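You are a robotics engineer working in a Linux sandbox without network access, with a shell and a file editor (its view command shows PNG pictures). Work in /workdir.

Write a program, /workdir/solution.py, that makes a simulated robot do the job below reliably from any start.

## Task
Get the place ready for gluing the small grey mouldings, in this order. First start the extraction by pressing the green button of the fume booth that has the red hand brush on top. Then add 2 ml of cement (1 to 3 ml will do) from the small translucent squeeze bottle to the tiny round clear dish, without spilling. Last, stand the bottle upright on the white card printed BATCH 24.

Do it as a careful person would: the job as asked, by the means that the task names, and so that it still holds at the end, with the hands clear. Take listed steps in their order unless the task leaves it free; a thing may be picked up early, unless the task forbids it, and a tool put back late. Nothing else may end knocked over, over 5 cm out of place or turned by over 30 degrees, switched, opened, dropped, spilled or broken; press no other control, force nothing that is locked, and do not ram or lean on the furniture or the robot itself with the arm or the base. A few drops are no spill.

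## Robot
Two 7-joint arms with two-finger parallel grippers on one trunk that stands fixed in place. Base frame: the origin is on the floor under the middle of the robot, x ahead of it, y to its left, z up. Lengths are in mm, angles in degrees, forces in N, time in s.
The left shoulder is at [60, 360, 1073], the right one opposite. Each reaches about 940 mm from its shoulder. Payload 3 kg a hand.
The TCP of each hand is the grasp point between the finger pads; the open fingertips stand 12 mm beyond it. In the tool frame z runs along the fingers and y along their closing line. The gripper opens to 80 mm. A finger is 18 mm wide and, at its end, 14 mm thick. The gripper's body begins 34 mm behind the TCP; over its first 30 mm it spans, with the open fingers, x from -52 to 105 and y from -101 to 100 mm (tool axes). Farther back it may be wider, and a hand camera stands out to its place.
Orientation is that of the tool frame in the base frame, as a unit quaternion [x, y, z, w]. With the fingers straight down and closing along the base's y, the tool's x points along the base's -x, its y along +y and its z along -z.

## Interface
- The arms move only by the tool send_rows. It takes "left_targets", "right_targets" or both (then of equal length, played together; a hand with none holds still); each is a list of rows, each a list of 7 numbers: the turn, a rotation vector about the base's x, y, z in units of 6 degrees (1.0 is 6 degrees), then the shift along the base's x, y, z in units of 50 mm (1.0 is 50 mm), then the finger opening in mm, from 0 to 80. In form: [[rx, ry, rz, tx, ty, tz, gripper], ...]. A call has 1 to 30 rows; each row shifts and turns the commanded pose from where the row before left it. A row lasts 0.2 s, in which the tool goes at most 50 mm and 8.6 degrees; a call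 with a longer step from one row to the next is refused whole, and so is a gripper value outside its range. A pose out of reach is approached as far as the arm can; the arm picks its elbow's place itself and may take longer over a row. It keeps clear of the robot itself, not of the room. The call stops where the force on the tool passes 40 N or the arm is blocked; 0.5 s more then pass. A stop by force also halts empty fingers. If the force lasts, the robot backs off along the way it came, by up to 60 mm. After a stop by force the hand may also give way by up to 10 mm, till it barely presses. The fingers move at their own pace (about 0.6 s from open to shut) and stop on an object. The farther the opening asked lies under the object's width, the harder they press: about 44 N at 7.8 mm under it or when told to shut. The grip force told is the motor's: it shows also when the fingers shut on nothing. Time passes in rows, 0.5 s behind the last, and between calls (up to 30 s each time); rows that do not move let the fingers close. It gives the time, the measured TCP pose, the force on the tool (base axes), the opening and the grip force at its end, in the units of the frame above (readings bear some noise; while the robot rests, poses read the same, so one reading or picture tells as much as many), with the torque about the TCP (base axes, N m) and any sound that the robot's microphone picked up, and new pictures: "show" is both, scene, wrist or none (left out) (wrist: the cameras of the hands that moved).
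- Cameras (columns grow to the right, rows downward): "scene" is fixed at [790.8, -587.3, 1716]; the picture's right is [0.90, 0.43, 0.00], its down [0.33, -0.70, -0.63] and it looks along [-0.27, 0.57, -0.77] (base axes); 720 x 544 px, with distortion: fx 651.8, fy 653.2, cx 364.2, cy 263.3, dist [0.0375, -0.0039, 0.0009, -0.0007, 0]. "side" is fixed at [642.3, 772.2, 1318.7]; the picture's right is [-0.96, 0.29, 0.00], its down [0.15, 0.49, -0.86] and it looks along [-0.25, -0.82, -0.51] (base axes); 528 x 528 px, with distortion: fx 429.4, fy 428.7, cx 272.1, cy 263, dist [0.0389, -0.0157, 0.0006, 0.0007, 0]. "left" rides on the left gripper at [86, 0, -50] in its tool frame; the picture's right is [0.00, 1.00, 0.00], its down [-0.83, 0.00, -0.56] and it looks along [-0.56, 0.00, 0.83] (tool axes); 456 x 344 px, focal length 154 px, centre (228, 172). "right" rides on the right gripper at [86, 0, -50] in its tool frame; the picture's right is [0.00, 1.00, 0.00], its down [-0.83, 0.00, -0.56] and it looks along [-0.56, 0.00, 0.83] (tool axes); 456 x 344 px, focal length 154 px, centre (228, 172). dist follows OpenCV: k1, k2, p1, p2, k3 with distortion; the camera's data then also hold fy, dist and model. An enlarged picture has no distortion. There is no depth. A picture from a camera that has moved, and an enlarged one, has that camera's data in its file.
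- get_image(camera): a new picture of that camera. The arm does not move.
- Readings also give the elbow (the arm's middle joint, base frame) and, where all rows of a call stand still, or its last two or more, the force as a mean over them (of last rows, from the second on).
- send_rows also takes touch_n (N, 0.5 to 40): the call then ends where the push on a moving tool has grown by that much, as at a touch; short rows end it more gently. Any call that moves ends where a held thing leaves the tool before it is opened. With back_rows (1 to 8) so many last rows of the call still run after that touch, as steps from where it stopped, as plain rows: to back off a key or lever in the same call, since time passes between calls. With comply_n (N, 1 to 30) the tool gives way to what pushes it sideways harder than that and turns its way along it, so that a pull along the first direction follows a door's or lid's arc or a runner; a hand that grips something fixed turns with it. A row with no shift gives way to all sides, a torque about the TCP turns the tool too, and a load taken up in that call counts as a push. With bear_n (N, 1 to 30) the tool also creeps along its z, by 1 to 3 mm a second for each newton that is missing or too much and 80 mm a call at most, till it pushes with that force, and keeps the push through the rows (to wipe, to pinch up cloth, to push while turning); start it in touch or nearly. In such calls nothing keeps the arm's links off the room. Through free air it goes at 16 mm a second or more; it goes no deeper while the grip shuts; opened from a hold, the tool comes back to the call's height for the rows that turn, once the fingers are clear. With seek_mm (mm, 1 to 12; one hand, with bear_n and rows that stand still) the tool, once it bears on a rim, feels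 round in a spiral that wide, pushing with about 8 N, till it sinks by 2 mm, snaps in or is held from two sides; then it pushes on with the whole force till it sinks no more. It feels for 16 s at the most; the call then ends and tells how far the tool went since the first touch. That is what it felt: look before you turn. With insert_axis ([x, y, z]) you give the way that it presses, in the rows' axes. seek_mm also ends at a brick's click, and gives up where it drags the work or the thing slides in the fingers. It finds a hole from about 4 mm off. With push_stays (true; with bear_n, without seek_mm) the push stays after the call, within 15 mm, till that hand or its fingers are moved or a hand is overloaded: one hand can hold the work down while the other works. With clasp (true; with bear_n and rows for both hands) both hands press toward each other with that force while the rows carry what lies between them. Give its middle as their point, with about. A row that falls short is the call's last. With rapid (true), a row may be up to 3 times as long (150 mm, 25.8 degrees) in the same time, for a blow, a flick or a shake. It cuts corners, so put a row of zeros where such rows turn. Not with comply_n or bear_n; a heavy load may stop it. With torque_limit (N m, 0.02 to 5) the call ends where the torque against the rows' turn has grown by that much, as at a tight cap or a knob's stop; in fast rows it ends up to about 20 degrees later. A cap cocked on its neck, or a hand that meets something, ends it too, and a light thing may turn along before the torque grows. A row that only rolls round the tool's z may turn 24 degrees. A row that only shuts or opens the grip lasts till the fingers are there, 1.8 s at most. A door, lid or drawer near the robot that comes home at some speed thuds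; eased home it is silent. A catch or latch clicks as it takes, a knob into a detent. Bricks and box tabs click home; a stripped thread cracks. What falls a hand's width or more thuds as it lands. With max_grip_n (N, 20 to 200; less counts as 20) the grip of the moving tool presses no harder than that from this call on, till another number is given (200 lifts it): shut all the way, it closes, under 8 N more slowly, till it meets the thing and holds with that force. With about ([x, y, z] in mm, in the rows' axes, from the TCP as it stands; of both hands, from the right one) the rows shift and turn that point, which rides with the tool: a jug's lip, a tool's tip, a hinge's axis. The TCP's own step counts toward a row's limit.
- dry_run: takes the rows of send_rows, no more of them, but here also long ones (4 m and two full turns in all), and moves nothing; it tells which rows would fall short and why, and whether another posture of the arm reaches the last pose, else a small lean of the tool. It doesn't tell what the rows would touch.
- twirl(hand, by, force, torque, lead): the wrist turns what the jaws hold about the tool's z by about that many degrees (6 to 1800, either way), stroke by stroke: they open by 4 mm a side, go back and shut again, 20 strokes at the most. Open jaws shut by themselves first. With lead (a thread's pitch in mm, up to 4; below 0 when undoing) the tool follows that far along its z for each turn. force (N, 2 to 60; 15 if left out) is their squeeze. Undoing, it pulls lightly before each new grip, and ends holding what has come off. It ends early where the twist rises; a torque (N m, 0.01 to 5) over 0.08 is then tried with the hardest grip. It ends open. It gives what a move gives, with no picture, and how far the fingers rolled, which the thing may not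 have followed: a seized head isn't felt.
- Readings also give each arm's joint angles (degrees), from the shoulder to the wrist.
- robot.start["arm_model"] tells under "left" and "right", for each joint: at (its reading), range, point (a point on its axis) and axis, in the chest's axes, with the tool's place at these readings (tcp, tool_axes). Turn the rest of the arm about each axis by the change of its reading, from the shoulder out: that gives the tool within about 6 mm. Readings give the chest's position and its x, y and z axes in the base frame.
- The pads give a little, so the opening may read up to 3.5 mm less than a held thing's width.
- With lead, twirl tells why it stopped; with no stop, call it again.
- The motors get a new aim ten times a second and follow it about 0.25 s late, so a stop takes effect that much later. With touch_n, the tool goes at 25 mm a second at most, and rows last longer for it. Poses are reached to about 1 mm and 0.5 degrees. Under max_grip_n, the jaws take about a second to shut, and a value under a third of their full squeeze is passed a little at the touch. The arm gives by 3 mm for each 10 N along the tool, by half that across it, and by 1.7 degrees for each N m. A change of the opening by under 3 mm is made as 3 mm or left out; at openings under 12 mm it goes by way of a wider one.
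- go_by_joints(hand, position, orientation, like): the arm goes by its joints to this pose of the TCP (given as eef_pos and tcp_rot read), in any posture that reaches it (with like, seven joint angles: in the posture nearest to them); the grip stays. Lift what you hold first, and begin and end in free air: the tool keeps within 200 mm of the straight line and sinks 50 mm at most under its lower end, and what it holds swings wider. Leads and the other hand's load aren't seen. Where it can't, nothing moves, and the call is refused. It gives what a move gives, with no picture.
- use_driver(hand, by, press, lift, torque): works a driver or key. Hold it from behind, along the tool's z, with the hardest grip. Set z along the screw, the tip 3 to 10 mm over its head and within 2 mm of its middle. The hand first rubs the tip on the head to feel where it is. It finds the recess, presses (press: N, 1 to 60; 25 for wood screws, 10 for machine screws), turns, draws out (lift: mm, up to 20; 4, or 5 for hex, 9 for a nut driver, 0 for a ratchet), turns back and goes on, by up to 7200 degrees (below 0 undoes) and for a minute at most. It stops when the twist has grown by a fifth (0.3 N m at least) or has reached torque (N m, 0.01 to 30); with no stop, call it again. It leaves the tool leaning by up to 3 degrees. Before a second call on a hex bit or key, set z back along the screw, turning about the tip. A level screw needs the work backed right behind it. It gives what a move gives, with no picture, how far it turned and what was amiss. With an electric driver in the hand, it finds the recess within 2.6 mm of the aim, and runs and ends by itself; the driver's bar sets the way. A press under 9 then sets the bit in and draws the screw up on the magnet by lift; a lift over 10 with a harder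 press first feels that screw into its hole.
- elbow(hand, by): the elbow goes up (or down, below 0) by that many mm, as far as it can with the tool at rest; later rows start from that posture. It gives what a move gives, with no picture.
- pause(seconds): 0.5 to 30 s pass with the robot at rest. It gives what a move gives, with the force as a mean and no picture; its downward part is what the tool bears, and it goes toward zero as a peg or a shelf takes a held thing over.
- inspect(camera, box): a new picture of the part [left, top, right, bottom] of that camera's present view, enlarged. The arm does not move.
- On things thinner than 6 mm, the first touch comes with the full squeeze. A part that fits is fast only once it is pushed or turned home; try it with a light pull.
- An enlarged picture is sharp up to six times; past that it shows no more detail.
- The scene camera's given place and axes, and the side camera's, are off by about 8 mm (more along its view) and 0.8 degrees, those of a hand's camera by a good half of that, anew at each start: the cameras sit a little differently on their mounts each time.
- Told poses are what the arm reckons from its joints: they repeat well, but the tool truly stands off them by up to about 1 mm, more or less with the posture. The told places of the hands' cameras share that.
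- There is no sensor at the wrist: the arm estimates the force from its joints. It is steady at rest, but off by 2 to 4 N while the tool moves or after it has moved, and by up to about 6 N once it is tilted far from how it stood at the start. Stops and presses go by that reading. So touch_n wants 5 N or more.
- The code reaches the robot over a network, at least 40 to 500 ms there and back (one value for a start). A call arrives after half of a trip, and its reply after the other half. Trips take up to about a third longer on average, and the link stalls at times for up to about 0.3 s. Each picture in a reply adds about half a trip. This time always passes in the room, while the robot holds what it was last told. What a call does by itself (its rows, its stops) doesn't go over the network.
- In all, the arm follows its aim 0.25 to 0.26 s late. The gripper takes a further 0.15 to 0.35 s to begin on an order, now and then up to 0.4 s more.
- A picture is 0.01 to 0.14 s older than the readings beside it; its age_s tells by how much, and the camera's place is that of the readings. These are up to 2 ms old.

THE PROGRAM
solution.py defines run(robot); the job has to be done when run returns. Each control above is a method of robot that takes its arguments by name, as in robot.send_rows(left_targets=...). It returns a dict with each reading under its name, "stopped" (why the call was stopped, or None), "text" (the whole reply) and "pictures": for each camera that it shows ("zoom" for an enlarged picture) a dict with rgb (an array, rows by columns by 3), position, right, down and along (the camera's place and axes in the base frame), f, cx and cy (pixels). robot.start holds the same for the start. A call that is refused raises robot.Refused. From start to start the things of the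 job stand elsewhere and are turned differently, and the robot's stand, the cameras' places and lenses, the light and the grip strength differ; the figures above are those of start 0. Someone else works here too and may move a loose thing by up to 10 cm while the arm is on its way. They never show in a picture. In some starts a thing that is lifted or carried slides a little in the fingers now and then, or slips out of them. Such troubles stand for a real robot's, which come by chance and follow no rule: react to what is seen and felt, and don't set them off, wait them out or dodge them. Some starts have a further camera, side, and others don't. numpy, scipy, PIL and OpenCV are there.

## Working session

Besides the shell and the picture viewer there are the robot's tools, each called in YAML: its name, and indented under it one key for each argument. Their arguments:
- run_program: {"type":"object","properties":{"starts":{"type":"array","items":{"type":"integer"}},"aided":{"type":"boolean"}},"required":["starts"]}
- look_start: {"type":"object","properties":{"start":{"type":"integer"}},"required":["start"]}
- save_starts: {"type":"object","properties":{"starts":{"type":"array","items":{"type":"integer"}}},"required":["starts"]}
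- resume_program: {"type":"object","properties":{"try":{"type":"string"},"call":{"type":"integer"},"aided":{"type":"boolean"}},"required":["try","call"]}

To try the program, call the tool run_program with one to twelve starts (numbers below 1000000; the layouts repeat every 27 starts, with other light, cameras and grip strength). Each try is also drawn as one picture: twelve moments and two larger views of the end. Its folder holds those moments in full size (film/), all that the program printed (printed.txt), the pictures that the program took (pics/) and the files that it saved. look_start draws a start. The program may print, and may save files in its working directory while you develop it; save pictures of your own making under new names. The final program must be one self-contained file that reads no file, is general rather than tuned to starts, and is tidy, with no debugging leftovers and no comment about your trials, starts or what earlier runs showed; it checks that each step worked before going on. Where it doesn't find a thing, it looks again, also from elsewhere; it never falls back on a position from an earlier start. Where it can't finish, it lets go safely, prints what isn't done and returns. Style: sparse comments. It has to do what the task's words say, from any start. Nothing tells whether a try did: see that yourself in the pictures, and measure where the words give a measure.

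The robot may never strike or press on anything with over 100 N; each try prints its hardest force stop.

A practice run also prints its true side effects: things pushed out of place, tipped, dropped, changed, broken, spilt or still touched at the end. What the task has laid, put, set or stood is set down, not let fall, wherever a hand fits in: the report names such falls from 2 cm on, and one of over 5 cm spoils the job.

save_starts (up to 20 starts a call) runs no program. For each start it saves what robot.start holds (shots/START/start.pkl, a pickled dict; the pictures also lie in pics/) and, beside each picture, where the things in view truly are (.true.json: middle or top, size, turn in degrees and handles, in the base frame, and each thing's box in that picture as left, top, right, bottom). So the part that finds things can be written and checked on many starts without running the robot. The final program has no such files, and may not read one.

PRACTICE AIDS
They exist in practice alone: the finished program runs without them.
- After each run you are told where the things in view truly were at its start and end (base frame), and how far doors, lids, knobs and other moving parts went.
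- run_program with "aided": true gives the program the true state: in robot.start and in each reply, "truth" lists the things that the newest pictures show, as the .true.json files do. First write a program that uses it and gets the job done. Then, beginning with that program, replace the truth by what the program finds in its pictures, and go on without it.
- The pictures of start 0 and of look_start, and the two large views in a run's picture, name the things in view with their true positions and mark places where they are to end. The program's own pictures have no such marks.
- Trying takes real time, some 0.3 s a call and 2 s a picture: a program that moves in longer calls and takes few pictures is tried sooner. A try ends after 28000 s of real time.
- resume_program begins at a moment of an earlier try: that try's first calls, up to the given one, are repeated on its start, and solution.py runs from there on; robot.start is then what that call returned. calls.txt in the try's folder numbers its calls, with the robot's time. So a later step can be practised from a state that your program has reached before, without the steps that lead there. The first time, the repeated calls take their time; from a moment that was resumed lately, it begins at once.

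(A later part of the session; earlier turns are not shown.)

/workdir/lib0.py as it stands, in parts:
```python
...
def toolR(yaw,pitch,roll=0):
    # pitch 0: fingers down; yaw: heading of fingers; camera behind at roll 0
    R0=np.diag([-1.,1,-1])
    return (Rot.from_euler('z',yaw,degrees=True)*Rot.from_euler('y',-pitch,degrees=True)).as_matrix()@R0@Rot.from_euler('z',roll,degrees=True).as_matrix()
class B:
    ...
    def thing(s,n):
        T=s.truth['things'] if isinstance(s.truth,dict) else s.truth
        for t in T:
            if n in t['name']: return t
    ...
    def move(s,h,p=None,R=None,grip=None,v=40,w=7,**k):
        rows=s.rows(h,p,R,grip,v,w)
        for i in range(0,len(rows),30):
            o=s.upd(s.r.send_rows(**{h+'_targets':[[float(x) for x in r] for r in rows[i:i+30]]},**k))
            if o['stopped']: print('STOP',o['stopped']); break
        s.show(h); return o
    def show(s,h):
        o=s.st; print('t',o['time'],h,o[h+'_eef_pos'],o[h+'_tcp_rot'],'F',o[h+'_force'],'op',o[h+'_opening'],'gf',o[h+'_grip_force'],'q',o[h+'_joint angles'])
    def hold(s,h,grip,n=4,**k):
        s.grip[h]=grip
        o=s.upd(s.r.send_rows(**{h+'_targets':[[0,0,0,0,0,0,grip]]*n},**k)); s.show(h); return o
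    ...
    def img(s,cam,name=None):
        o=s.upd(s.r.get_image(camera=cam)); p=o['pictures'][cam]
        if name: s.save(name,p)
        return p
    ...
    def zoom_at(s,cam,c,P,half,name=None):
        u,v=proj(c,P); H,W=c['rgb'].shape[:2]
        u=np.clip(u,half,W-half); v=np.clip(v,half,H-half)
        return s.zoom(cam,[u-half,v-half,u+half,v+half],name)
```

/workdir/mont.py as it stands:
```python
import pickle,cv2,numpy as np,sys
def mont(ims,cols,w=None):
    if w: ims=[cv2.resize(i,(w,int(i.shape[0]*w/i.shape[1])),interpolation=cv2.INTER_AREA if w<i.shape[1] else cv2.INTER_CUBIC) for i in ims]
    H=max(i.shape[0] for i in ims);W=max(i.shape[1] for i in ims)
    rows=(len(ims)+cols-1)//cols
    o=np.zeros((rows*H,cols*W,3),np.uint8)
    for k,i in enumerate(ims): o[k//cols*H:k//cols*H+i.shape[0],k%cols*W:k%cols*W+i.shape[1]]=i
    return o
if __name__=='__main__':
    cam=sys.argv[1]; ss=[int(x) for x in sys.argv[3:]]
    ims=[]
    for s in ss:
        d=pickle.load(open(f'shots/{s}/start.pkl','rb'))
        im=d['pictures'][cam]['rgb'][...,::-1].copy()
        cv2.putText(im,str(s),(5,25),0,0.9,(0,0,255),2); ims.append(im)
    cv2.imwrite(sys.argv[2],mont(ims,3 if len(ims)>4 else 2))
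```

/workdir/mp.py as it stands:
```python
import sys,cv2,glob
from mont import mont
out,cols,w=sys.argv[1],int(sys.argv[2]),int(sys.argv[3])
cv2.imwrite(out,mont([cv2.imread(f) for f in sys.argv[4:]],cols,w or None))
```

View /workdir/view/a.png

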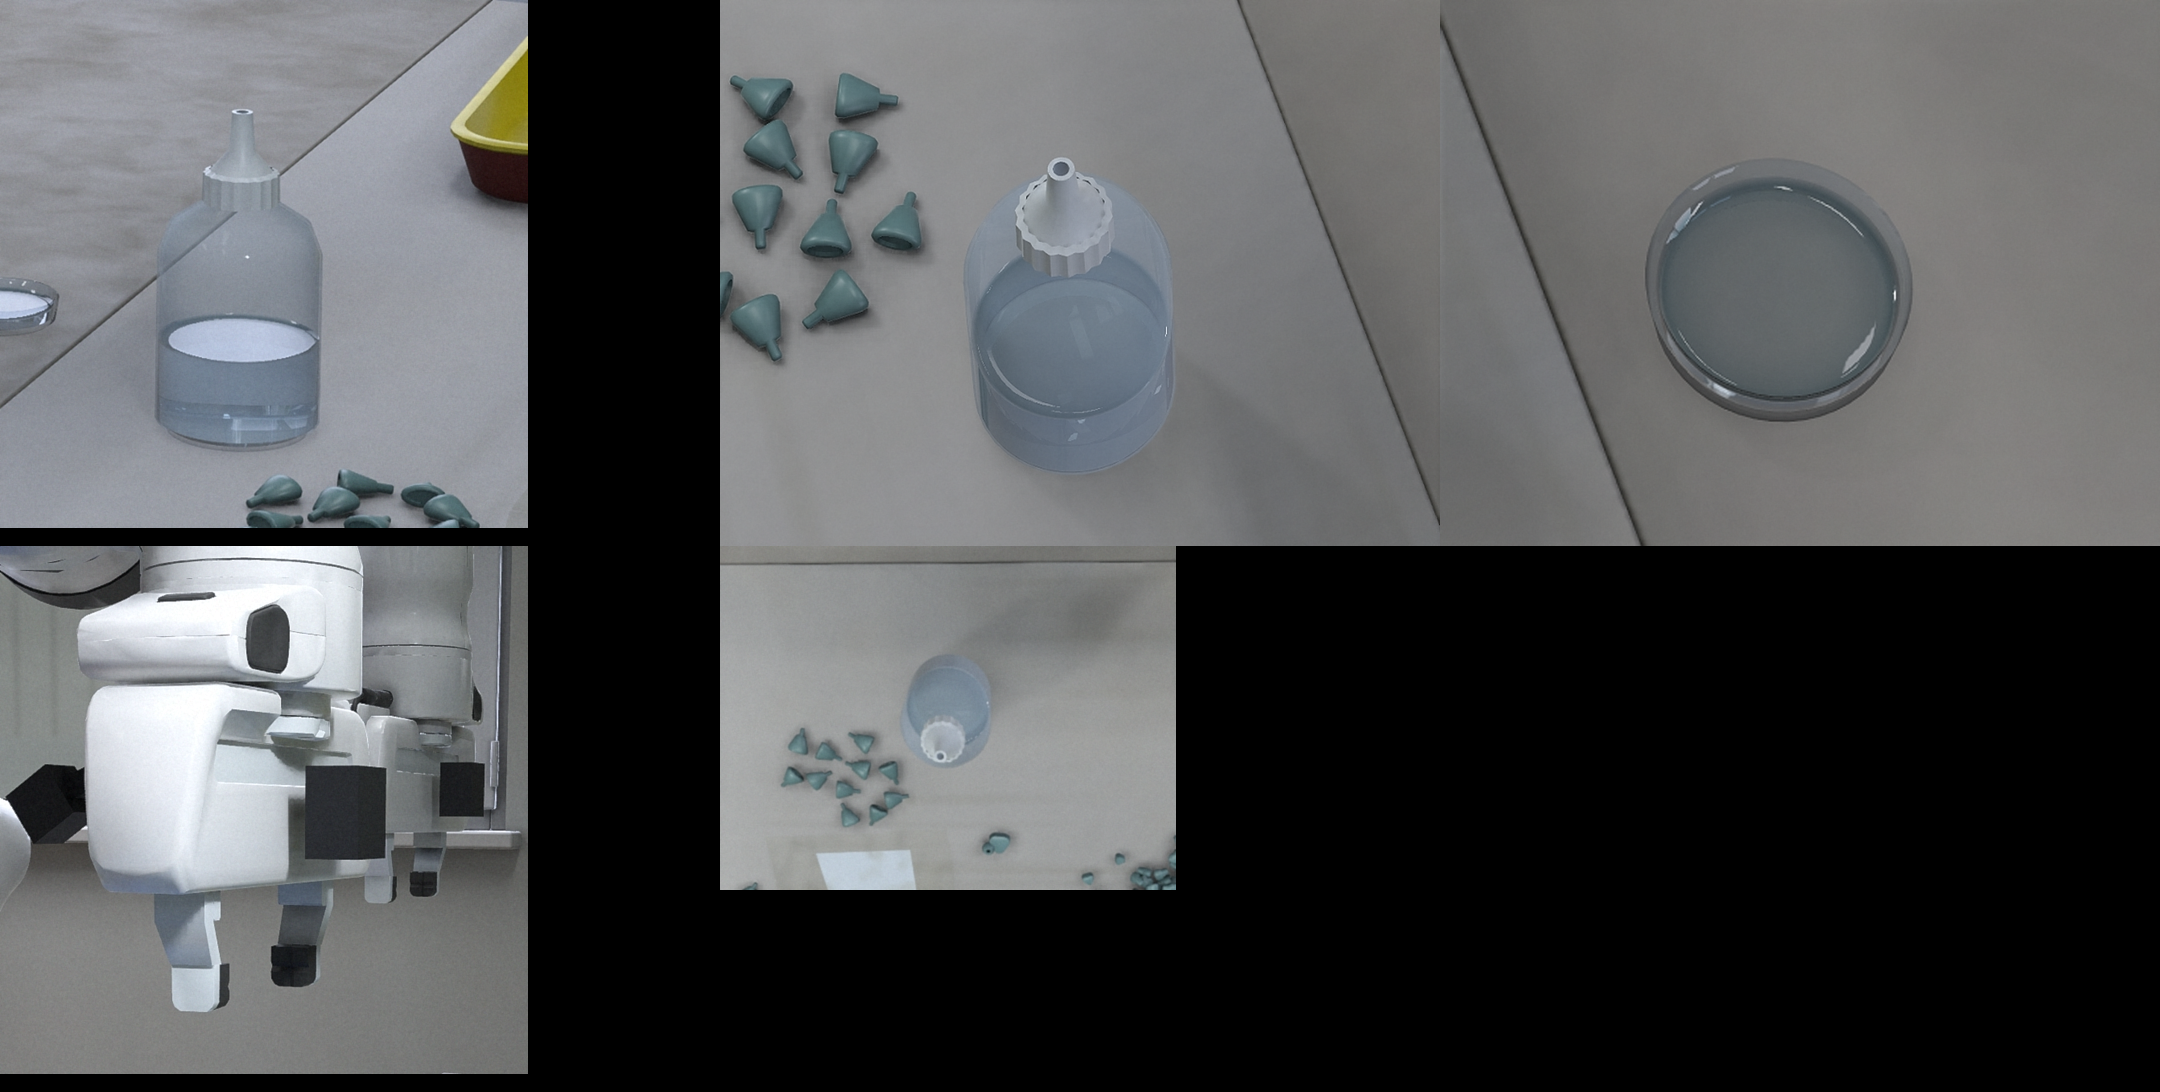

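```bash
cd /workdir; cat > e2.py <<'E'
def run(robot):
    b=B(robot); P=robot.start['pictures']
    bot=np.array(b.thing('bottle')['centre']); dish=np.array(b.thing('dish')['centre'])
    R=toolR(-90,62,180); g=np.array([bot[0],bot[1],750+37.])
    b.move('left',g-R[:,2]*60+[0,0,100],R,grip=80)
    b.move('left',g-R[:,2]*60,R)
    b.img('left','pre')
    b.move('left',g,R,v=15)
    b.img('left','at')
    b.zoom_at('side',P['side'],g+[0,40,20],70,'side_at')
    for op in (50,44,41,38):
        b.hold('left',op,5,max_grip_n=20)
    print(b.st['text'])
    b.move('left',g+[0,0,100],R,v=20)
    b.img('left','lift'); print(b.thing('bottle'))
    b.zoom_at('side',P['side'],g+[0,0,100],50,'side_lift')
E
cat lib0.py e2.py > solution.py
```

```text
(no output)
```

run_program:
  starts: [2]
  aided: true

```text
start 2: the program ran to its end; ended at 18 s after 13 calls; force stops 0; side effects: harm booked: pinch n (glue bottle, law squeeze: 0.0 to 11.9); glue bottle is still touched; picture: runs/005_start2/film.png
truly, at the start (base frame, mm): green start button of the left fume booth middle [844.0, -213.0, 898.0], slid to -0.0 (shut 0.0, open 4.0); squeeze bottle of plastic cement middle [562.0, 254.0, 791.0], turned 67.0 degrees; clear cement dish middle [473.0, 316.0, 753.0], turned -9.0 degrees; batch card middle [364.0, 299.0, 751.0], turned 97.0 degrees; red stop button of the left fume booth middle [844.0, -219.0, 985.0], slid to -0.0 (shut 0.0, open 4.0); big blue parts bin middle [639.0, -307.0, 790.0], turned -95.0 degrees; black-headed moulding middle [654.0, -55.0, 754.0], turned 80.0 degrees; black-headed moulding middle [642.0, -37.0, 754.0], turned -130.0 degrees; black-headed moulding middle [677.0, -48.0, 754.0], turned -80.0 degrees;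 cone peg middle [586.0, 204.0, 752.0], turned 150.0 degrees; cone peg middle [606.0, 220.0, 752.0], turned -70.0 degrees; fan speed knob of the left fume booth middle [841.0, -219.0, 820.0], turned to 0.0 degrees (shut 0.0, open 120.0); cone peg middle [602.0, 201.0, 752.0], turned 160.0 degrees; black-headed moulding middle [628.0, -21.0, 754.0], turned 170.0 degrees; cone peg middle [620.0, 221.0, 752.0], turned 10.0 degrees; black-headed moulding middle [688.0, -37.0, 754.0], turned -60.0 degrees
truly, at the end (base frame, mm): green start button of the left fume booth middle [844.0, -213.0, 898.0], slid to -0.0 (shut 0.0, open 4.0); squeeze bottle of plastic cement middle [562.0, 255.0, 892.0], turned 67.0 degrees; clear cement dish middle [473.0, 316.0, 753.0], turned -9.0 degrees; batch card middle [364.0, 299.0, 751.0], turned 97.0 degrees; cone peg middle [586.0, 204.0, 752.0], turned 150.0 degrees; cone peg middle [602.0, 201.0, 752.0], turned 160.0 degrees; cone peg middle [594.0, 187.0, 752.0], turned -30.0 degrees; cone peg middle [632.0, 208.0, 752.0], turned -120.0 degrees; cone peg middle [615.0, 195.0, 752.0], turned -10.0 degrees; cone peg middle [586.0, 173.0, 752.0], turned 70.0 degrees; cone peg middle [607.0, 181.0, 752.0], turned 25.0 degrees; plain-headed moulding middle [650.0, 277.0, 754.0], turned -65.0 degrees; cone peg middle [630.0, 192.0, 752.0], turned 110.0 degrees; cone peg middle [609.0, 163.0, 752.0], turned -140.0 degrees; small moulding middle [674.0, 333.0, 752.0], turned -40.0 degrees; small moulding middle [661.0, 351.0, 752.0], turned -90.0 degrees
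truly, parts that move: green start button of the left fume booth slides from 0 (shut) to 4 (open) mm: -0 at the start, -0 to -0 on the way, -0 at the end; red stop button of the left fume booth slides from 0 (shut) to 4 (open) mm: -0 at the start, -0 to -0 on the way, -0 at the end; fan speed knob of the left fume booth turns from 0 (shut) to 120 (open) degrees: 0 at the start, 0 to 0 on the way, 0 at the end
t 3.8 left [561.9, 307.0, 914.6] [0.608, -0.603, 0.364, 0.366] F [-0.1, -0.9, 2.4] op 79.9 gf 0.0 q [-8.3, 18.5, -3.9, 127.3, 65.2, 74.6, 34.9]
t 5.1 left [561.9, 307.4, 815.3] [-0.603, 0.609, -0.366, -0.363] F [1.2, -0.3, 2.2] op 79.9 gf 0.1 q [-8.9, 32.2, -2.6, 123.1, 68.7, 70.5, 25.0]
t 7.2 left [562.0, 252.8, 786.3] [-0.606, 0.607, -0.362, -0.365] F [-0.4, 1.2, 1.9] op 79.9 gf 0.0 q [-5.6, 35.6, 1.0, 122.9, 74.1, 65.3, 24.0]
t 10.3 left [562.2, 253.2, 786.6] [0.608, -0.605, 0.364, 0.364] F [0.8, 0.4, 1.3] op 48.8 gf 0.1 q [-5.6, 35.5, 1.0, 123.1, 74.5, 65.1, 23.9]
t 12.4 left [562.2, 253.2, 786.6] [0.608, -0.605, 0.364, 0.364] F [0.9, 0.4, 1.1] op 43.9 gf 0.1 q [-5.6, 35.5, 1.0, 123.1, 74.5, 65.1, 23.9]
t 14.0 left [562.2, 253.2, 786.6] [0.608, -0.605, 0.364, 0.364] F [0.6, 0.4, 1.2] op 41.2 gf 1.1 q [-5.6, 35.5, 1.0, 123.1, 74.5, 65.1, 23.9]
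t 16.1 left [562.2, 253.2, 786.6] [0.608, -0.605, 0.364, 0.364] F [0.6, 0.3, 1.1] op 41.2 gf 11.7 q [-5.6, 35.5, 1.0, 123.1, 74.5, 65.1, 23.9]
time: 16.1
left_eef_pos: [562.2, 253.2, 786.6]
left_tcp_rot: [0.608, -0.605, 0.364, 0.364]
left_force: [0.6, 0.3, 1.1]
left_mean force: [0.67, 0.39, 1.19]
left_torque: [0.2, 0.29, 0.3]
left_opening: 41.2
left_grip_force: 11.7
left_joint angles: [-5.6, 35.5, 1.0, 123.1, 74.5, 65.1, 23.9]
left_elbow: [309.9, 383.0, 1282.1]
right_eef_pos: [615.7, -165.8, 1041.3]
right_tcp_rot: [0.0, 1.0, 0.0, 0.0]
right_force: [0.3, -1.2, 1.0]
right_mean force: [0.26, -1.13, 0.93]
right_torque: [0.01, 0.06, 0.09]
right_opening: 79.9
right_grip_force: 0.1
right_joint angles: [14.6, 8.5, 4.8, 112.2, -0.8, 59.3, 19.9]
right_elbow: [182.0, -321.0, 1372.9]
left joints allow a turn about the tool's z of: [230.0, -90.0]
chest position: [-0.0, -0.1, 1073.0]
chest axes: [[1.0, 0.0, 0.0], [0.0, 1.0, 0.0], [0.0, 0.0, 1.0]]
t 17.9 left [562.0, 254.7, 887.2] [0.608, -0.605, 0.363, 0.363] F [-0.5, -1.3, 0.7] op 41.2 gf 11.6 q [-5.7, 20.8, 0.4, 128.6, 70.5, 68.4, 33.2]
{'name': 'squeeze bottle of plastic cement', 'centre': [562.0, 255.0, 892.0], 'size': [42.0, 42.0, 83.0], 'yaw': 67.0, 'tilt': 0, 'foot_top_z': [850.0, 933.0]}
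```

```bash
cd /workdir; python3 mp.py view/a.png 3 600 $(ls runs/005_start2/pics/*.png | grep -v 000_); cat runs/005_start2/calls.txt
```

```text
1 3.8 s send_rows
2 5.1 s send_rows
3 5.4 s get_image
4 7.2 s send_rows
5 7.3 s get_image
6 7.6 s inspect
7 10.3 s send_rows
8 12.4 s send_rows
9 14.0 s send_rows
10 16.1 s send_rows
11 17.9 s send_rows
12 18.1 s get_image
13 18.3 s inspect
```

View /workdir/view/a.png

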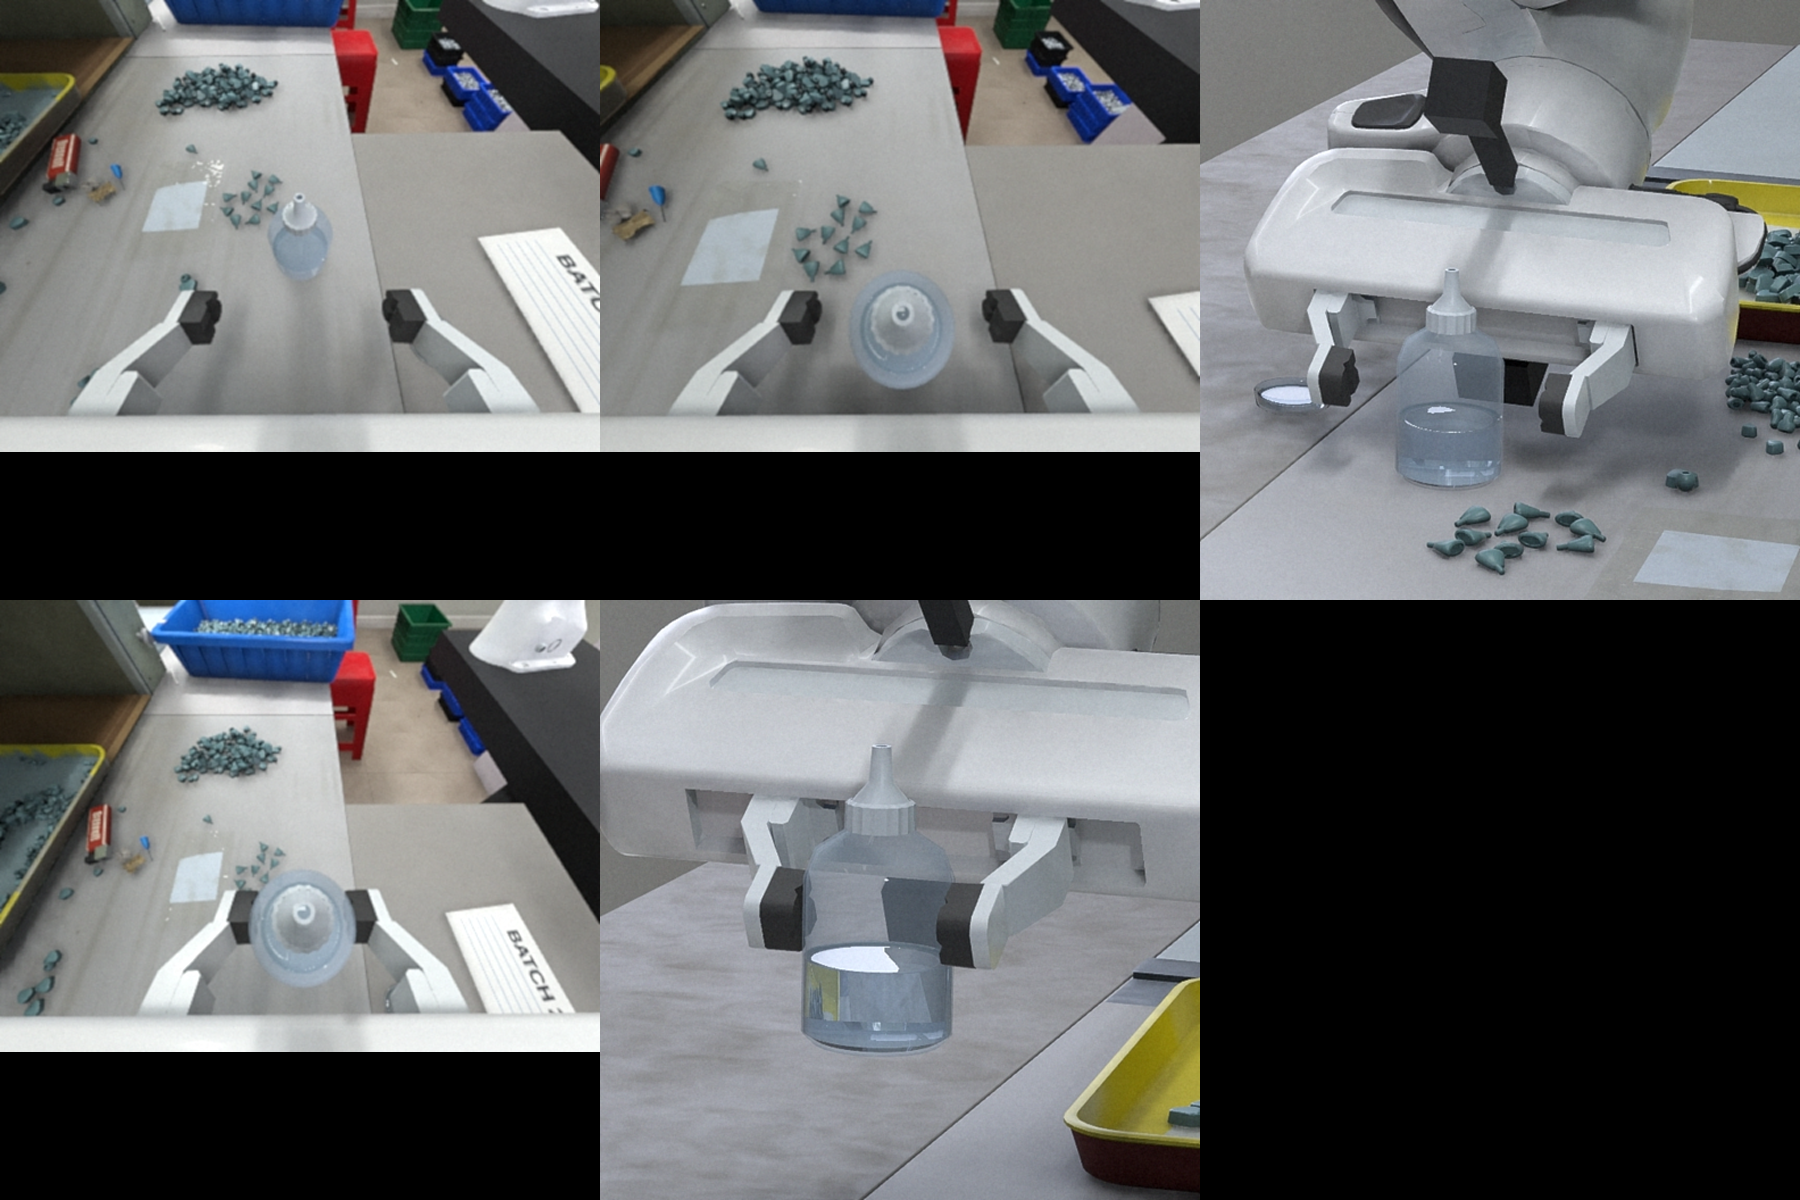

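```bash
cd /workdir; cat > e3.py <<'E'
def run(robot):
    b=B(robot); b.grip['left']=38
    side=b.img('side')
    g=np.array([562,254,887.])
    for a in (10,-28,-45,-60,-75):
        b.move('left',g,toolR(-90,a,180))
        b.zoom_at('side',side,g+[0,0,-50],55)
    robot.pause(seconds=3)
    b.zoom_at('side',side,g+[0,0,-50],55)
    b.img('left')
E
cat lib0.py e3.py > solution.py
```

```text
(no output)
```

resume_program:
  try: "005_start2"
  call: 11
  aided: true

```text
start 2: the program ran to its end; ended at 31 s after 14 calls; force stops 0; side effects: glue bottle tipped; harm booked: pinch n (glue bottle, law squeeze: 0.0 to 11.5); glue bottle is still touched; picture: runs/006_start2/film.png
truly, at the start (base frame, mm): green start button of the left fume booth middle [844.0, -213.0, 898.0], slid to -0.0 (shut 0.0, open 4.0); squeeze bottle of plastic cement middle [562.0, 254.0, 791.0], turned 67.0 degrees; clear cement dish middle [473.0, 316.0, 753.0], turned -9.0 degrees; batch card middle [364.0, 299.0, 751.0], turned 97.0 degrees; red stop button of the left fume booth middle [844.0, -219.0, 985.0], slid to -0.0 (shut 0.0, open 4.0); big blue parts bin middle [639.0, -307.0, 790.0], turned -95.0 degrees; black-headed moulding middle [654.0, -55.0, 754.0], turned 80.0 degrees; black-headed moulding middle [642.0, -37.0, 754.0], turned -130.0 degrees; black-headed moulding middle [677.0, -48.0, 754.0], turned -80.0 degrees; cone peg middle [586.0, 204.0, 752.0], turned 150.0 degrees; cone peg middle [606.0, 220.0, 752.0], turned -70.0 degrees; fan speed knob of the left fume booth middle [841.0, -219.0, 820.0], turned to 0.0 degrees (shut 0.0, open 120.0); cone peg middle [602.0, 201.0, 752.0], turned 160.0 degrees; black-headed moulding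 middle [628.0, -21.0, 754.0], turned 170.0 degrees; cone peg middle [620.0, 221.0, 752.0], turned 10.0 degrees; black-headed moulding middle [688.0, -37.0, 754.0], turned -60.0 degrees
truly, at the end (base frame, mm): green start button of the left fume booth middle [844.0, -213.0, 898.0], slid to -0.0 (shut 0.0, open 4.0); squeeze bottle of plastic cement middle [561.0, 250.0, 883.0], turned -57.0 degrees; clear cement dish middle [473.0, 316.0, 753.0], turned -9.0 degrees; batch card middle [364.0, 299.0, 751.0], turned 97.0 degrees; cone peg middle [586.0, 204.0, 752.0], turned 150.0 degrees; cone peg middle [606.0, 220.0, 752.0], turned -70.0 degrees; cone peg middle [602.0, 201.0, 752.0], turned 160.0 degrees; cone peg middle [620.0, 221.0, 752.0], turned 10.0 degrees; cone peg middle [594.0, 187.0, 752.0], turned -30.0 degrees; cone peg middle [632.0, 208.0, 752.0], turned -120.0 degrees; cone peg middle [615.0, 195.0, 752.0], turned -10.0 degrees; cone peg middle [586.0, 173.0, 752.0], turned 70.0 degrees; cone peg middle [607.0, 181.0, 752.0], turned 25.0 degrees; plain-headed moulding middle [650.0, 277.0, 754.0], turned -65.0 degrees; cone peg middle [630.0, 192.0, 752.0], turned 110.0 degrees; cone peg middle [609.0, 163.0, 752.0], turned -140.0 degrees
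truly, parts that move: green start button of the left fume booth slides from 0 (shut) to 4 (open) mm: -0 at the start, -0 to -0 on the way, -0 at the end; red stop button of the left fume booth slides from 0 (shut) to 4 (open) mm: -0 at the start, -0 to -0 on the way, -0 at the end; fan speed knob of the left fume booth turns from 0 (shut) to 120 (open) degrees: 0 at the start, 0 to 0 on the way, 0 at the end
t 20.4 left [561.9, 253.1, 887.3] [-0.702, 0.706, -0.061, -0.063] F [-0.6, 1.3, 0.4] op 41.2 gf 12.6 q [16.1, 11.1, -5.4, 135.4, 20.2, 33.5, 83.7]
t 22.6 left [562.2, 254.5, 887.2] [0.687, -0.685, -0.172, -0.17] F [-0.7, 0.9, -0.5] op 40.9 gf 11.2 q [67.2, 23.4, -49.0, 128.5, -12.3, 46.2, 118.6]
t 24.1 left [562.2, 254.0, 886.3] [-0.653, 0.654, 0.271, 0.27] F [0.8, 1.0, -0.8] op 40.9 gf 11.6 q [81.9, 40.0, -60.3, 123.6, -8.6, 54.2, 118.5]
t 25.6 left [561.9, 254.2, 887.2] [-0.612, 0.614, 0.351, 0.354] F [0.2, 1.3, -1.0] op 40.9 gf 11.2 q [87.1, 53.6, -63.4, 119.0, -7.8, 61.6, 118.7]
t 27.0 left [561.8, 253.5, 887.6] [0.561, -0.561, -0.429, -0.432] F [-0.8, 1.4, -1.5] op 40.9 gf 11.7 q [90.5, 68.7, -65.6, 113.6, -6.0, 69.6, 117.0]
```

```bash
cd /workdir; python3 mp.py view/a.png 4 450 $(ls runs/006_start2/pics/*.png | grep -v 000_); cat runs/006_start2/calls.txt
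```

```text
1 3.8 s send_rows
2 5.1 s send_rows
3 5.4 s get_image
4 7.2 s send_rows
5 7.3 s get_image
6 7.6 s inspect
7 10.3 s send_rows
8 12.4 s send_rows
9 14.0 s send_rows
10 16.1 s send_rows
11 17.9 s send_rows
12 18.1 s get_image
13 20.4 s send_rows
14 20.6 s inspect
15 22.6 s send_rows
16 22.8 s inspect
17 24.1 s send_rows
18 24.2 s inspect
19 25.6 s send_rows
20 25.7 s inspect
21 27.0 s send_rows
22 27.2 s inspect
23 30.9 s pause
24 31.1 s inspect
25 31.3 s get_image
```

View /workdir/view/a.png

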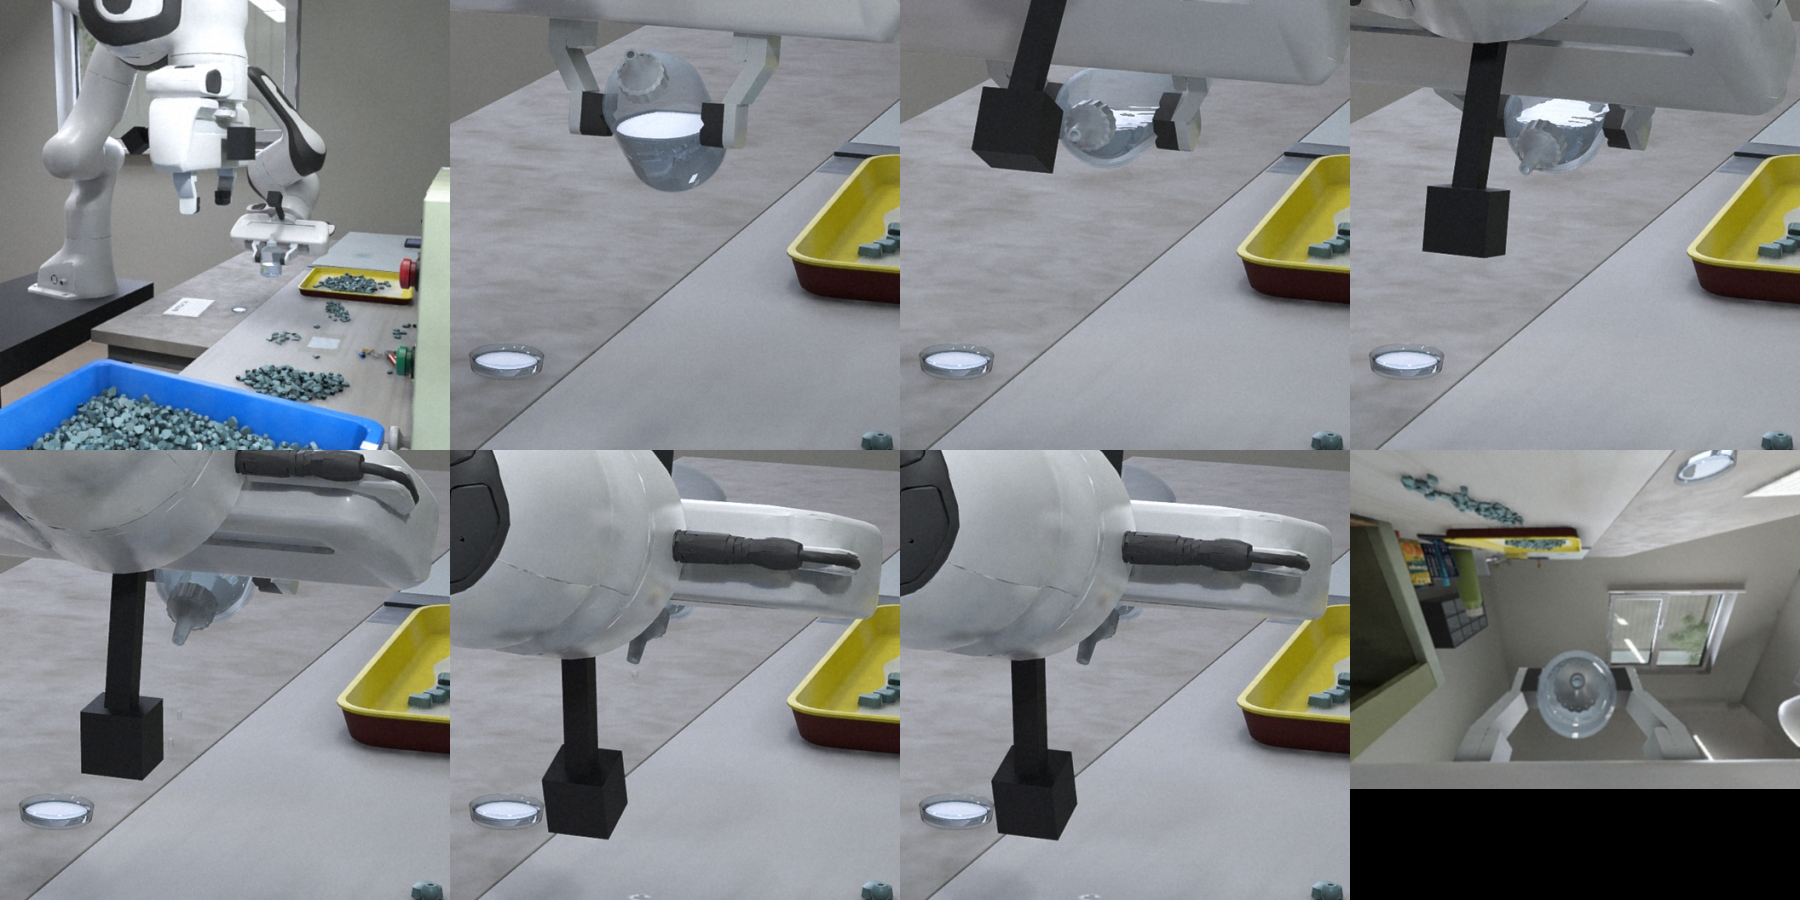

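```bash
cd /workdir; cat > e4.py <<'E'
def run(robot):
    b=B(robot); b.grip['left']=38
    side=b.img('side')
    s=np.array([562,215,750.])
    def look():
        b.zoom_at('side',side,s+[0,0,50],44)
    look()
    robot.pause(seconds=10); look()
    b.hold('left',35,1); look(); look(); look(); look()
    robot.pause(seconds=3); look()
    print(b.st['text'])
E
cat lib0.py e4.py > solution.py
```

```text
(no output)
```

resume_program:
  try: "006_start2"
  call: 25
  aided: true

```text
start 2: the program ran to its end; ended at 49 s after 11 calls; force stops 0; side effects: glue bottle tipped; harm booked: pinch n (glue bottle, law squeeze: 0.0 to 20.1); glue bottle is still touched; picture: runs/007_start2/film.png
truly, at the start (base frame, mm): green start button of the left fume booth middle [844.0, -213.0, 898.0], slid to -0.0 (shut 0.0, open 4.0); squeeze bottle of plastic cement middle [562.0, 254.0, 791.0], turned 67.0 degrees; clear cement dish middle [473.0, 316.0, 753.0], turned -9.0 degrees; batch card middle [364.0, 299.0, 751.0], turned 97.0 degrees; red stop button of the left fume booth middle [844.0, -219.0, 985.0], slid to -0.0 (shut 0.0, open 4.0); big blue parts bin middle [639.0, -307.0, 790.0], turned -95.0 degrees; black-headed moulding middle [654.0, -55.0, 754.0], turned 80.0 degrees; black-headed moulding middle [642.0, -37.0, 754.0], turned -130.0 degrees; black-headed moulding middle [677.0, -48.0, 754.0], turned -80.0 degrees; cone peg middle [586.0, 204.0, 752.0], turned 150.0 degrees; cone peg middle [606.0, 220.0, 752.0], turned -70.0 degrees; fan speed knob of the left fume booth middle [841.0, -219.0, 820.0], turned to 0.0 degrees (shut 0.0, open 120.0); cone peg middle [602.0, 201.0, 752.0], turned 160.0 degrees; black-headed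 moulding middle [628.0, -21.0, 754.0], turned 170.0 degrees; cone peg middle [620.0, 221.0, 752.0], turned 10.0 degrees; black-headed moulding middle [688.0, -37.0, 754.0], turned -60.0 degrees
truly, at the end (base frame, mm): green start button of the left fume booth middle [844.0, -213.0, 898.0], slid to -0.0 (shut 0.0, open 4.0); squeeze bottle of plastic cement middle [562.0, 250.0, 884.0], turned -60.0 degrees; clear cement dish middle [473.0, 316.0, 753.0], turned -9.0 degrees; batch card middle [364.0, 299.0, 751.0], turned 97.0 degrees; cone peg middle [586.0, 204.0, 752.0], turned 150.0 degrees; cone peg middle [606.0, 220.0, 752.0], turned -70.0 degrees; cone peg middle [602.0, 201.0, 752.0], turned 160.0 degrees; cone peg middle [620.0, 221.0, 752.0], turned 10.0 degrees; cone peg middle [594.0, 187.0, 752.0], turned -30.0 degrees; cone peg middle [632.0, 208.0, 752.0], turned -120.0 degrees; cone peg middle [615.0, 195.0, 752.0], turned -10.0 degrees; cone peg middle [586.0, 173.0, 752.0], turned 70.0 degrees; cone peg middle [607.0, 181.0, 752.0], turned 25.0 degrees; plain-headed moulding middle [650.0, 277.0, 754.0], turned -65.0 degrees; cone peg middle [630.0, 192.0, 752.0], turned 110.0 degrees; cone peg middle [609.0, 163.0, 752.0], turned -140.0 degrees
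truly, parts that move: green start button of the left fume booth slides from 0 (shut) to 4 (open) mm: -0 at the start, -0 to -0 on the way, -0 at the end; red stop button of the left fume booth slides from 0 (shut) to 4 (open) mm: -0 at the start, -0 to -0 on the way, -0 at the end; fan speed knob of the left fume booth turns from 0 (shut) to 120 (open) degrees: 0 at the start, 0 to 0 on the way, 0 at the end
t 44.1 left [561.4, 253.4, 887.1] [0.562, -0.56, -0.43, -0.431] F [-0.9, 1.2, -1.7] op 40.9 gf 20.0 q [90.5, 68.5, -65.4, 113.6, -6.1, 69.5, 117.1]
time: 44.1
left_eef_pos: [561.4, 253.4, 887.1]
left_tcp_rot: [0.562, -0.56, -0.43, -0.431]
left_force: [-0.9, 1.2, -1.7]
left_mean force: [-0.8, 1.26, -1.64]
left_torque: [0.0, 0.1, 0.18]
left_opening: 40.9
left_grip_force: 20.0
left_joint angles: [90.5, 68.5, -65.4, 113.6, -6.1, 69.5, 117.1]
left_elbow: [132.0, 53.1, 1157.1]
right_eef_pos: [615.8, -165.7, 1041.2]
right_tcp_rot: [0.0, 1.0, 0.0, 0.0]
right_force: [0.5, -0.8, 0.3]
right_mean force: [0.53, -0.76, 0.24]
right_torque: [0.15, 0.11, 0.03]
right_opening: 79.9
right_grip_force: 0.1
right_joint angles: [14.6, 8.6, 4.9, 112.2, -0.8, 59.3, 19.9]
right_elbow: [182.0, -321.0, 1372.9]
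left joints allow a turn about the tool's z of: [360.0, -20.0]
chest position: [-0.0, -0.1, 1073.0]
chest axes: [[1.0, 0.0, 0.0], [0.0, 1.0, 0.0], [0.0, 0.0, 1.0]]
```

```bash
cd /workdir; d=$(ls -d runs/0*|tail -1); python3 mp.py view/a.png 4 480 $(ls $d/pics/*zoom.png | grep -v 000_); tail -12 $d/calls.txt
```

```text
25 31.3 s get_image
26 31.5 s get_image
27 31.7 s inspect
28 42.5 s pause
29 42.6 s inspect
30 44.1 s send_rows
31 44.2 s inspect
32 44.5 s inspect
33 44.7 s inspect
34 44.9 s inspect
35 48.7 s pause
36 48.8 s inspect
```

View /workdir/view/a.png

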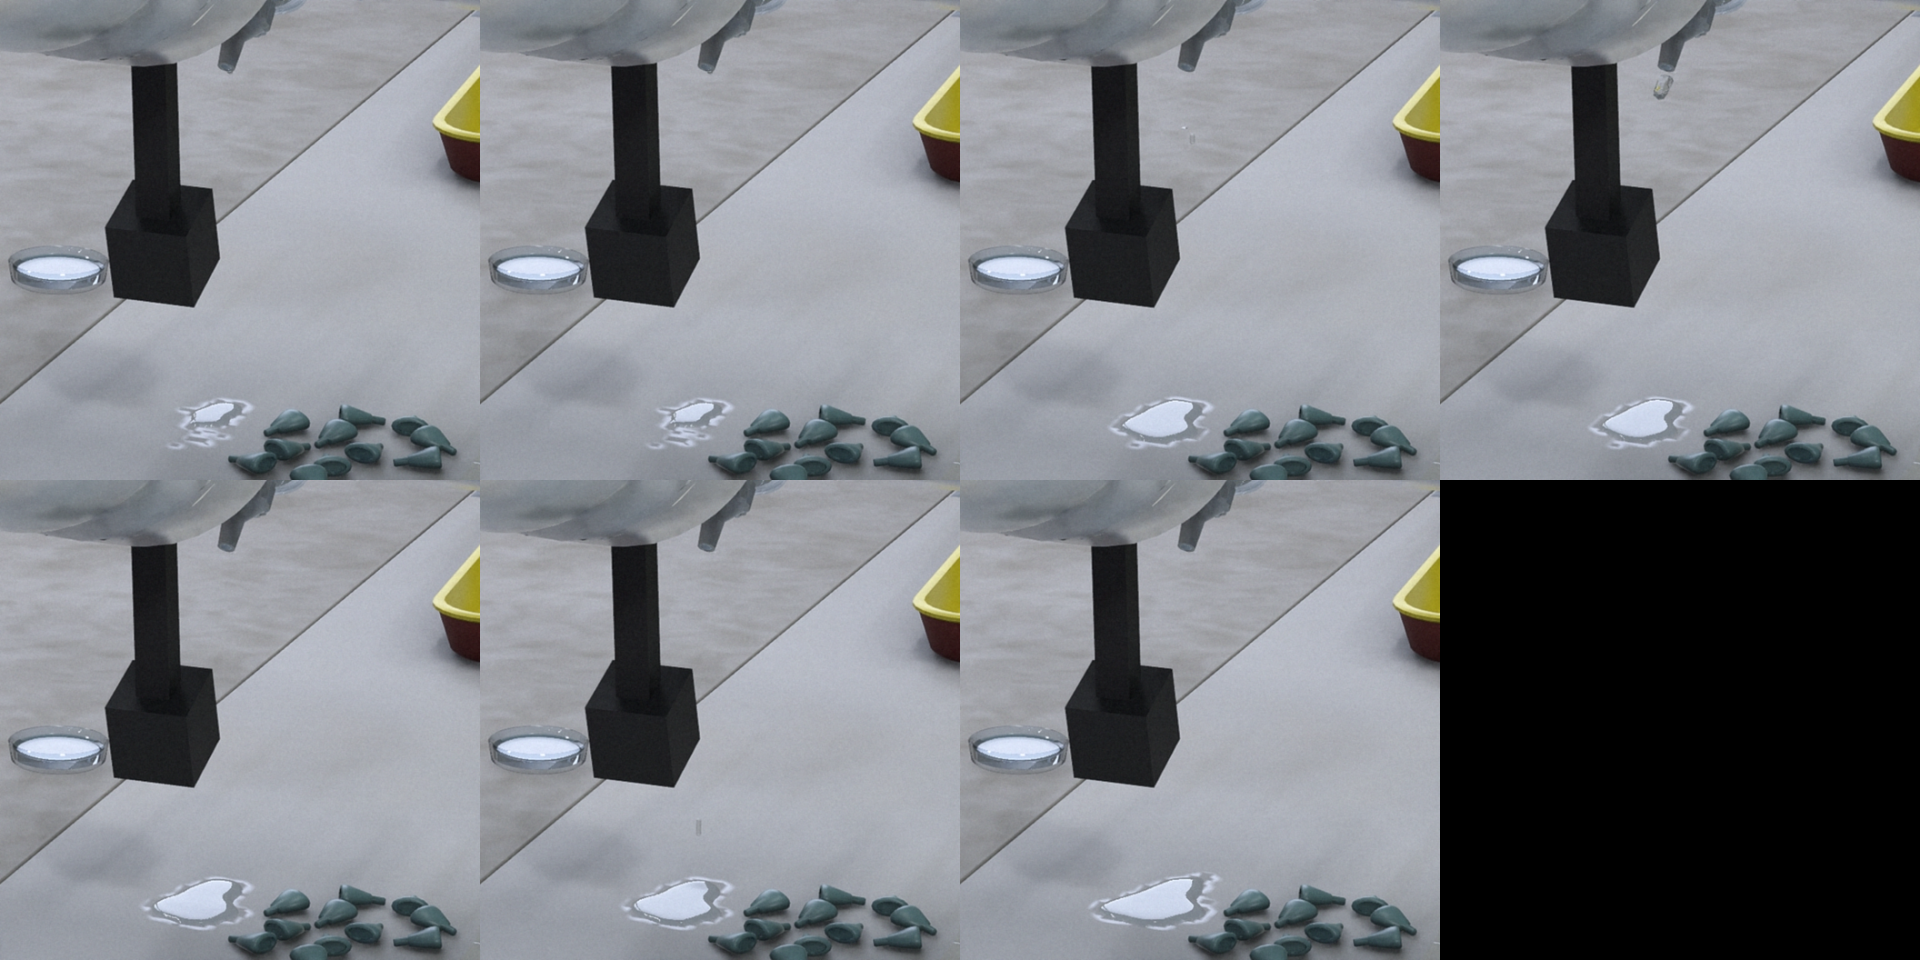

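```bash
cd /workdir; cat > e5.py <<'E'
def run(robot):
    b=B(robot); b.grip['left']=35
    side=b.img('side')
    s=np.array([562,215,750.])
    def look():
        b.zoom_at('side',side,s+[0,0,50],44)
    robot.pause(seconds=10); look()
    b.hold('left',20,1,max_grip_n=200); look(); look(); look(); look()
    robot.pause(seconds=3); look()
    robot.pause(seconds=10); look()
    robot.pause(seconds=10); look()
    b.show('left')
E
cat lib0.py e5.py > solution.py
```

```text
(no output)
```

resume_program:
  try: "007_start2"
  call: 36

```text
start 2: the program ran to its end; ended at 88 s after 14 calls; force stops 0; side effects: glue bottle tipped; harm booked: pinch n (glue bottle, law squeeze: 0.0 to 25.4); glue bottle is still touched; something was spilt; picture: runs/008_start2/film.png
truly, at the start (base frame, mm): green start button of the left fume booth middle [844.0, -213.0, 898.0], slid to -0.0 (shut 0.0, open 4.0); squeeze bottle of plastic cement middle [562.0, 254.0, 791.0], turned 67.0 degrees; clear cement dish middle [473.0, 316.0, 753.0], turned -9.0 degrees; batch card middle [364.0, 299.0, 751.0], turned 97.0 degrees; red stop button of the left fume booth middle [844.0, -219.0, 985.0], slid to -0.0 (shut 0.0, open 4.0); big blue parts bin middle [639.0, -307.0, 790.0], turned -95.0 degrees; black-headed moulding middle [654.0, -55.0, 754.0], turned 80.0 degrees; black-headed moulding middle [642.0, -37.0, 754.0], turned -130.0 degrees; black-headed moulding middle [677.0, -48.0, 754.0], turned -80.0 degrees; cone peg middle [586.0, 204.0, 752.0], turned 150.0 degrees; cone peg middle [606.0, 220.0, 752.0], turned -70.0 degrees; fan speed knob of the left fume booth middle [841.0, -219.0, 820.0], turned to 0.0 degrees (shut 0.0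, open 120.0); cone peg middle [602.0, 201.0, 752.0], turned 160.0 degrees; black-headed moulding middle [628.0, -21.0, 754.0], turned 170.0 degrees; cone peg middle [620.0, 221.0, 752.0], turned 10.0 degrees; black-headed moulding middle [688.0, -37.0, 754.0], turned -60.0 degrees
truly, at the end (base frame, mm): green start button of the left fume booth middle [844.0, -213.0, 898.0], slid to -0.0 (shut 0.0, open 4.0); squeeze bottle of plastic cement middle [562.0, 250.0, 884.0], turned -60.0 degrees; clear cement dish middle [473.0, 316.0, 753.0], turned -9.0 degrees; batch card middle [364.0, 299.0, 751.0], turned 97.0 degrees; cone peg middle [586.0, 204.0, 752.0], turned 150.0 degrees; cone peg middle [606.0, 220.0, 752.0], turned -70.0 degrees; cone peg middle [602.0, 201.0, 752.0], turned 160.0 degrees; cone peg middle [620.0, 221.0, 752.0], turned 10.0 degrees; cone peg middle [594.0, 187.0, 752.0], turned -30.0 degrees; cone peg middle [632.0, 208.0, 752.0], turned -120.0 degrees; cone peg middle [615.0, 195.0, 752.0], turned -10.0 degrees; cone peg middle [586.0, 173.0, 752.0], turned 70.0 degrees; cone peg middle [607.0, 181.0, 752.0], turned 25.0 degrees; plain-headed moulding middle [650.0, 277.0, 754.0], turned -65.0 degrees; cone peg middle [630.0, 192.0, 752.0], turned 110.0 degrees; cone peg middle [609.0, 163.0, 752.0], turned -140.0 degrees
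truly, parts that move: green start button of the left fume booth slides from 0 (shut) to 4 (open) mm: -0 at the start, -0 to -0 on the way, -0 at the end; red stop button of the left fume booth slides from 0 (shut) to 4 (open) mm: -0 at the start, -0 to -0 on the way, -0 at the end; fan speed knob of the left fume booth turns from 0 (shut) to 120 (open) degrees: 0 at the start, 0 to 0 on the way, 0 at the end
t 61.4 left [561.4, 253.2, 887.1] [0.562, -0.56, -0.43, -0.431] F [-0.9, 1.3, -1.6] op 40.9 gf 26.0 q [90.5, 68.5, -65.4, 113.6, -6.1, 69.5, 117.2]
t 61.4 left [561.4, 253.2, 887.1] [0.562, -0.56, -0.43, -0.431] F [-0.9, 1.3, -1.6] op 40.9 gf 26.0 q [90.5, 68.5, -65.4, 113.6, -6.1, 69.5, 117.2]
```

```bash
cd /workdir; d=$(ls -d runs/0*|tail -1); python3 mp.py view/a.png 4 400 $(ls $d/pics/*zoom.png | grep -v 000_); tail -14 $d/calls.txt
```

```text
37 49.1 s get_image
38 59.8 s pause
39 60.0 s inspect
40 61.4 s send_rows
41 61.6 s inspect
42 61.8 s inspect
43 62.0 s inspect
44 62.2 s inspect
45 65.9 s pause
46 66.1 s inspect
47 76.8 s pause
48 77.0 s inspect
49 87.7 s pause
50 87.8 s inspect
```

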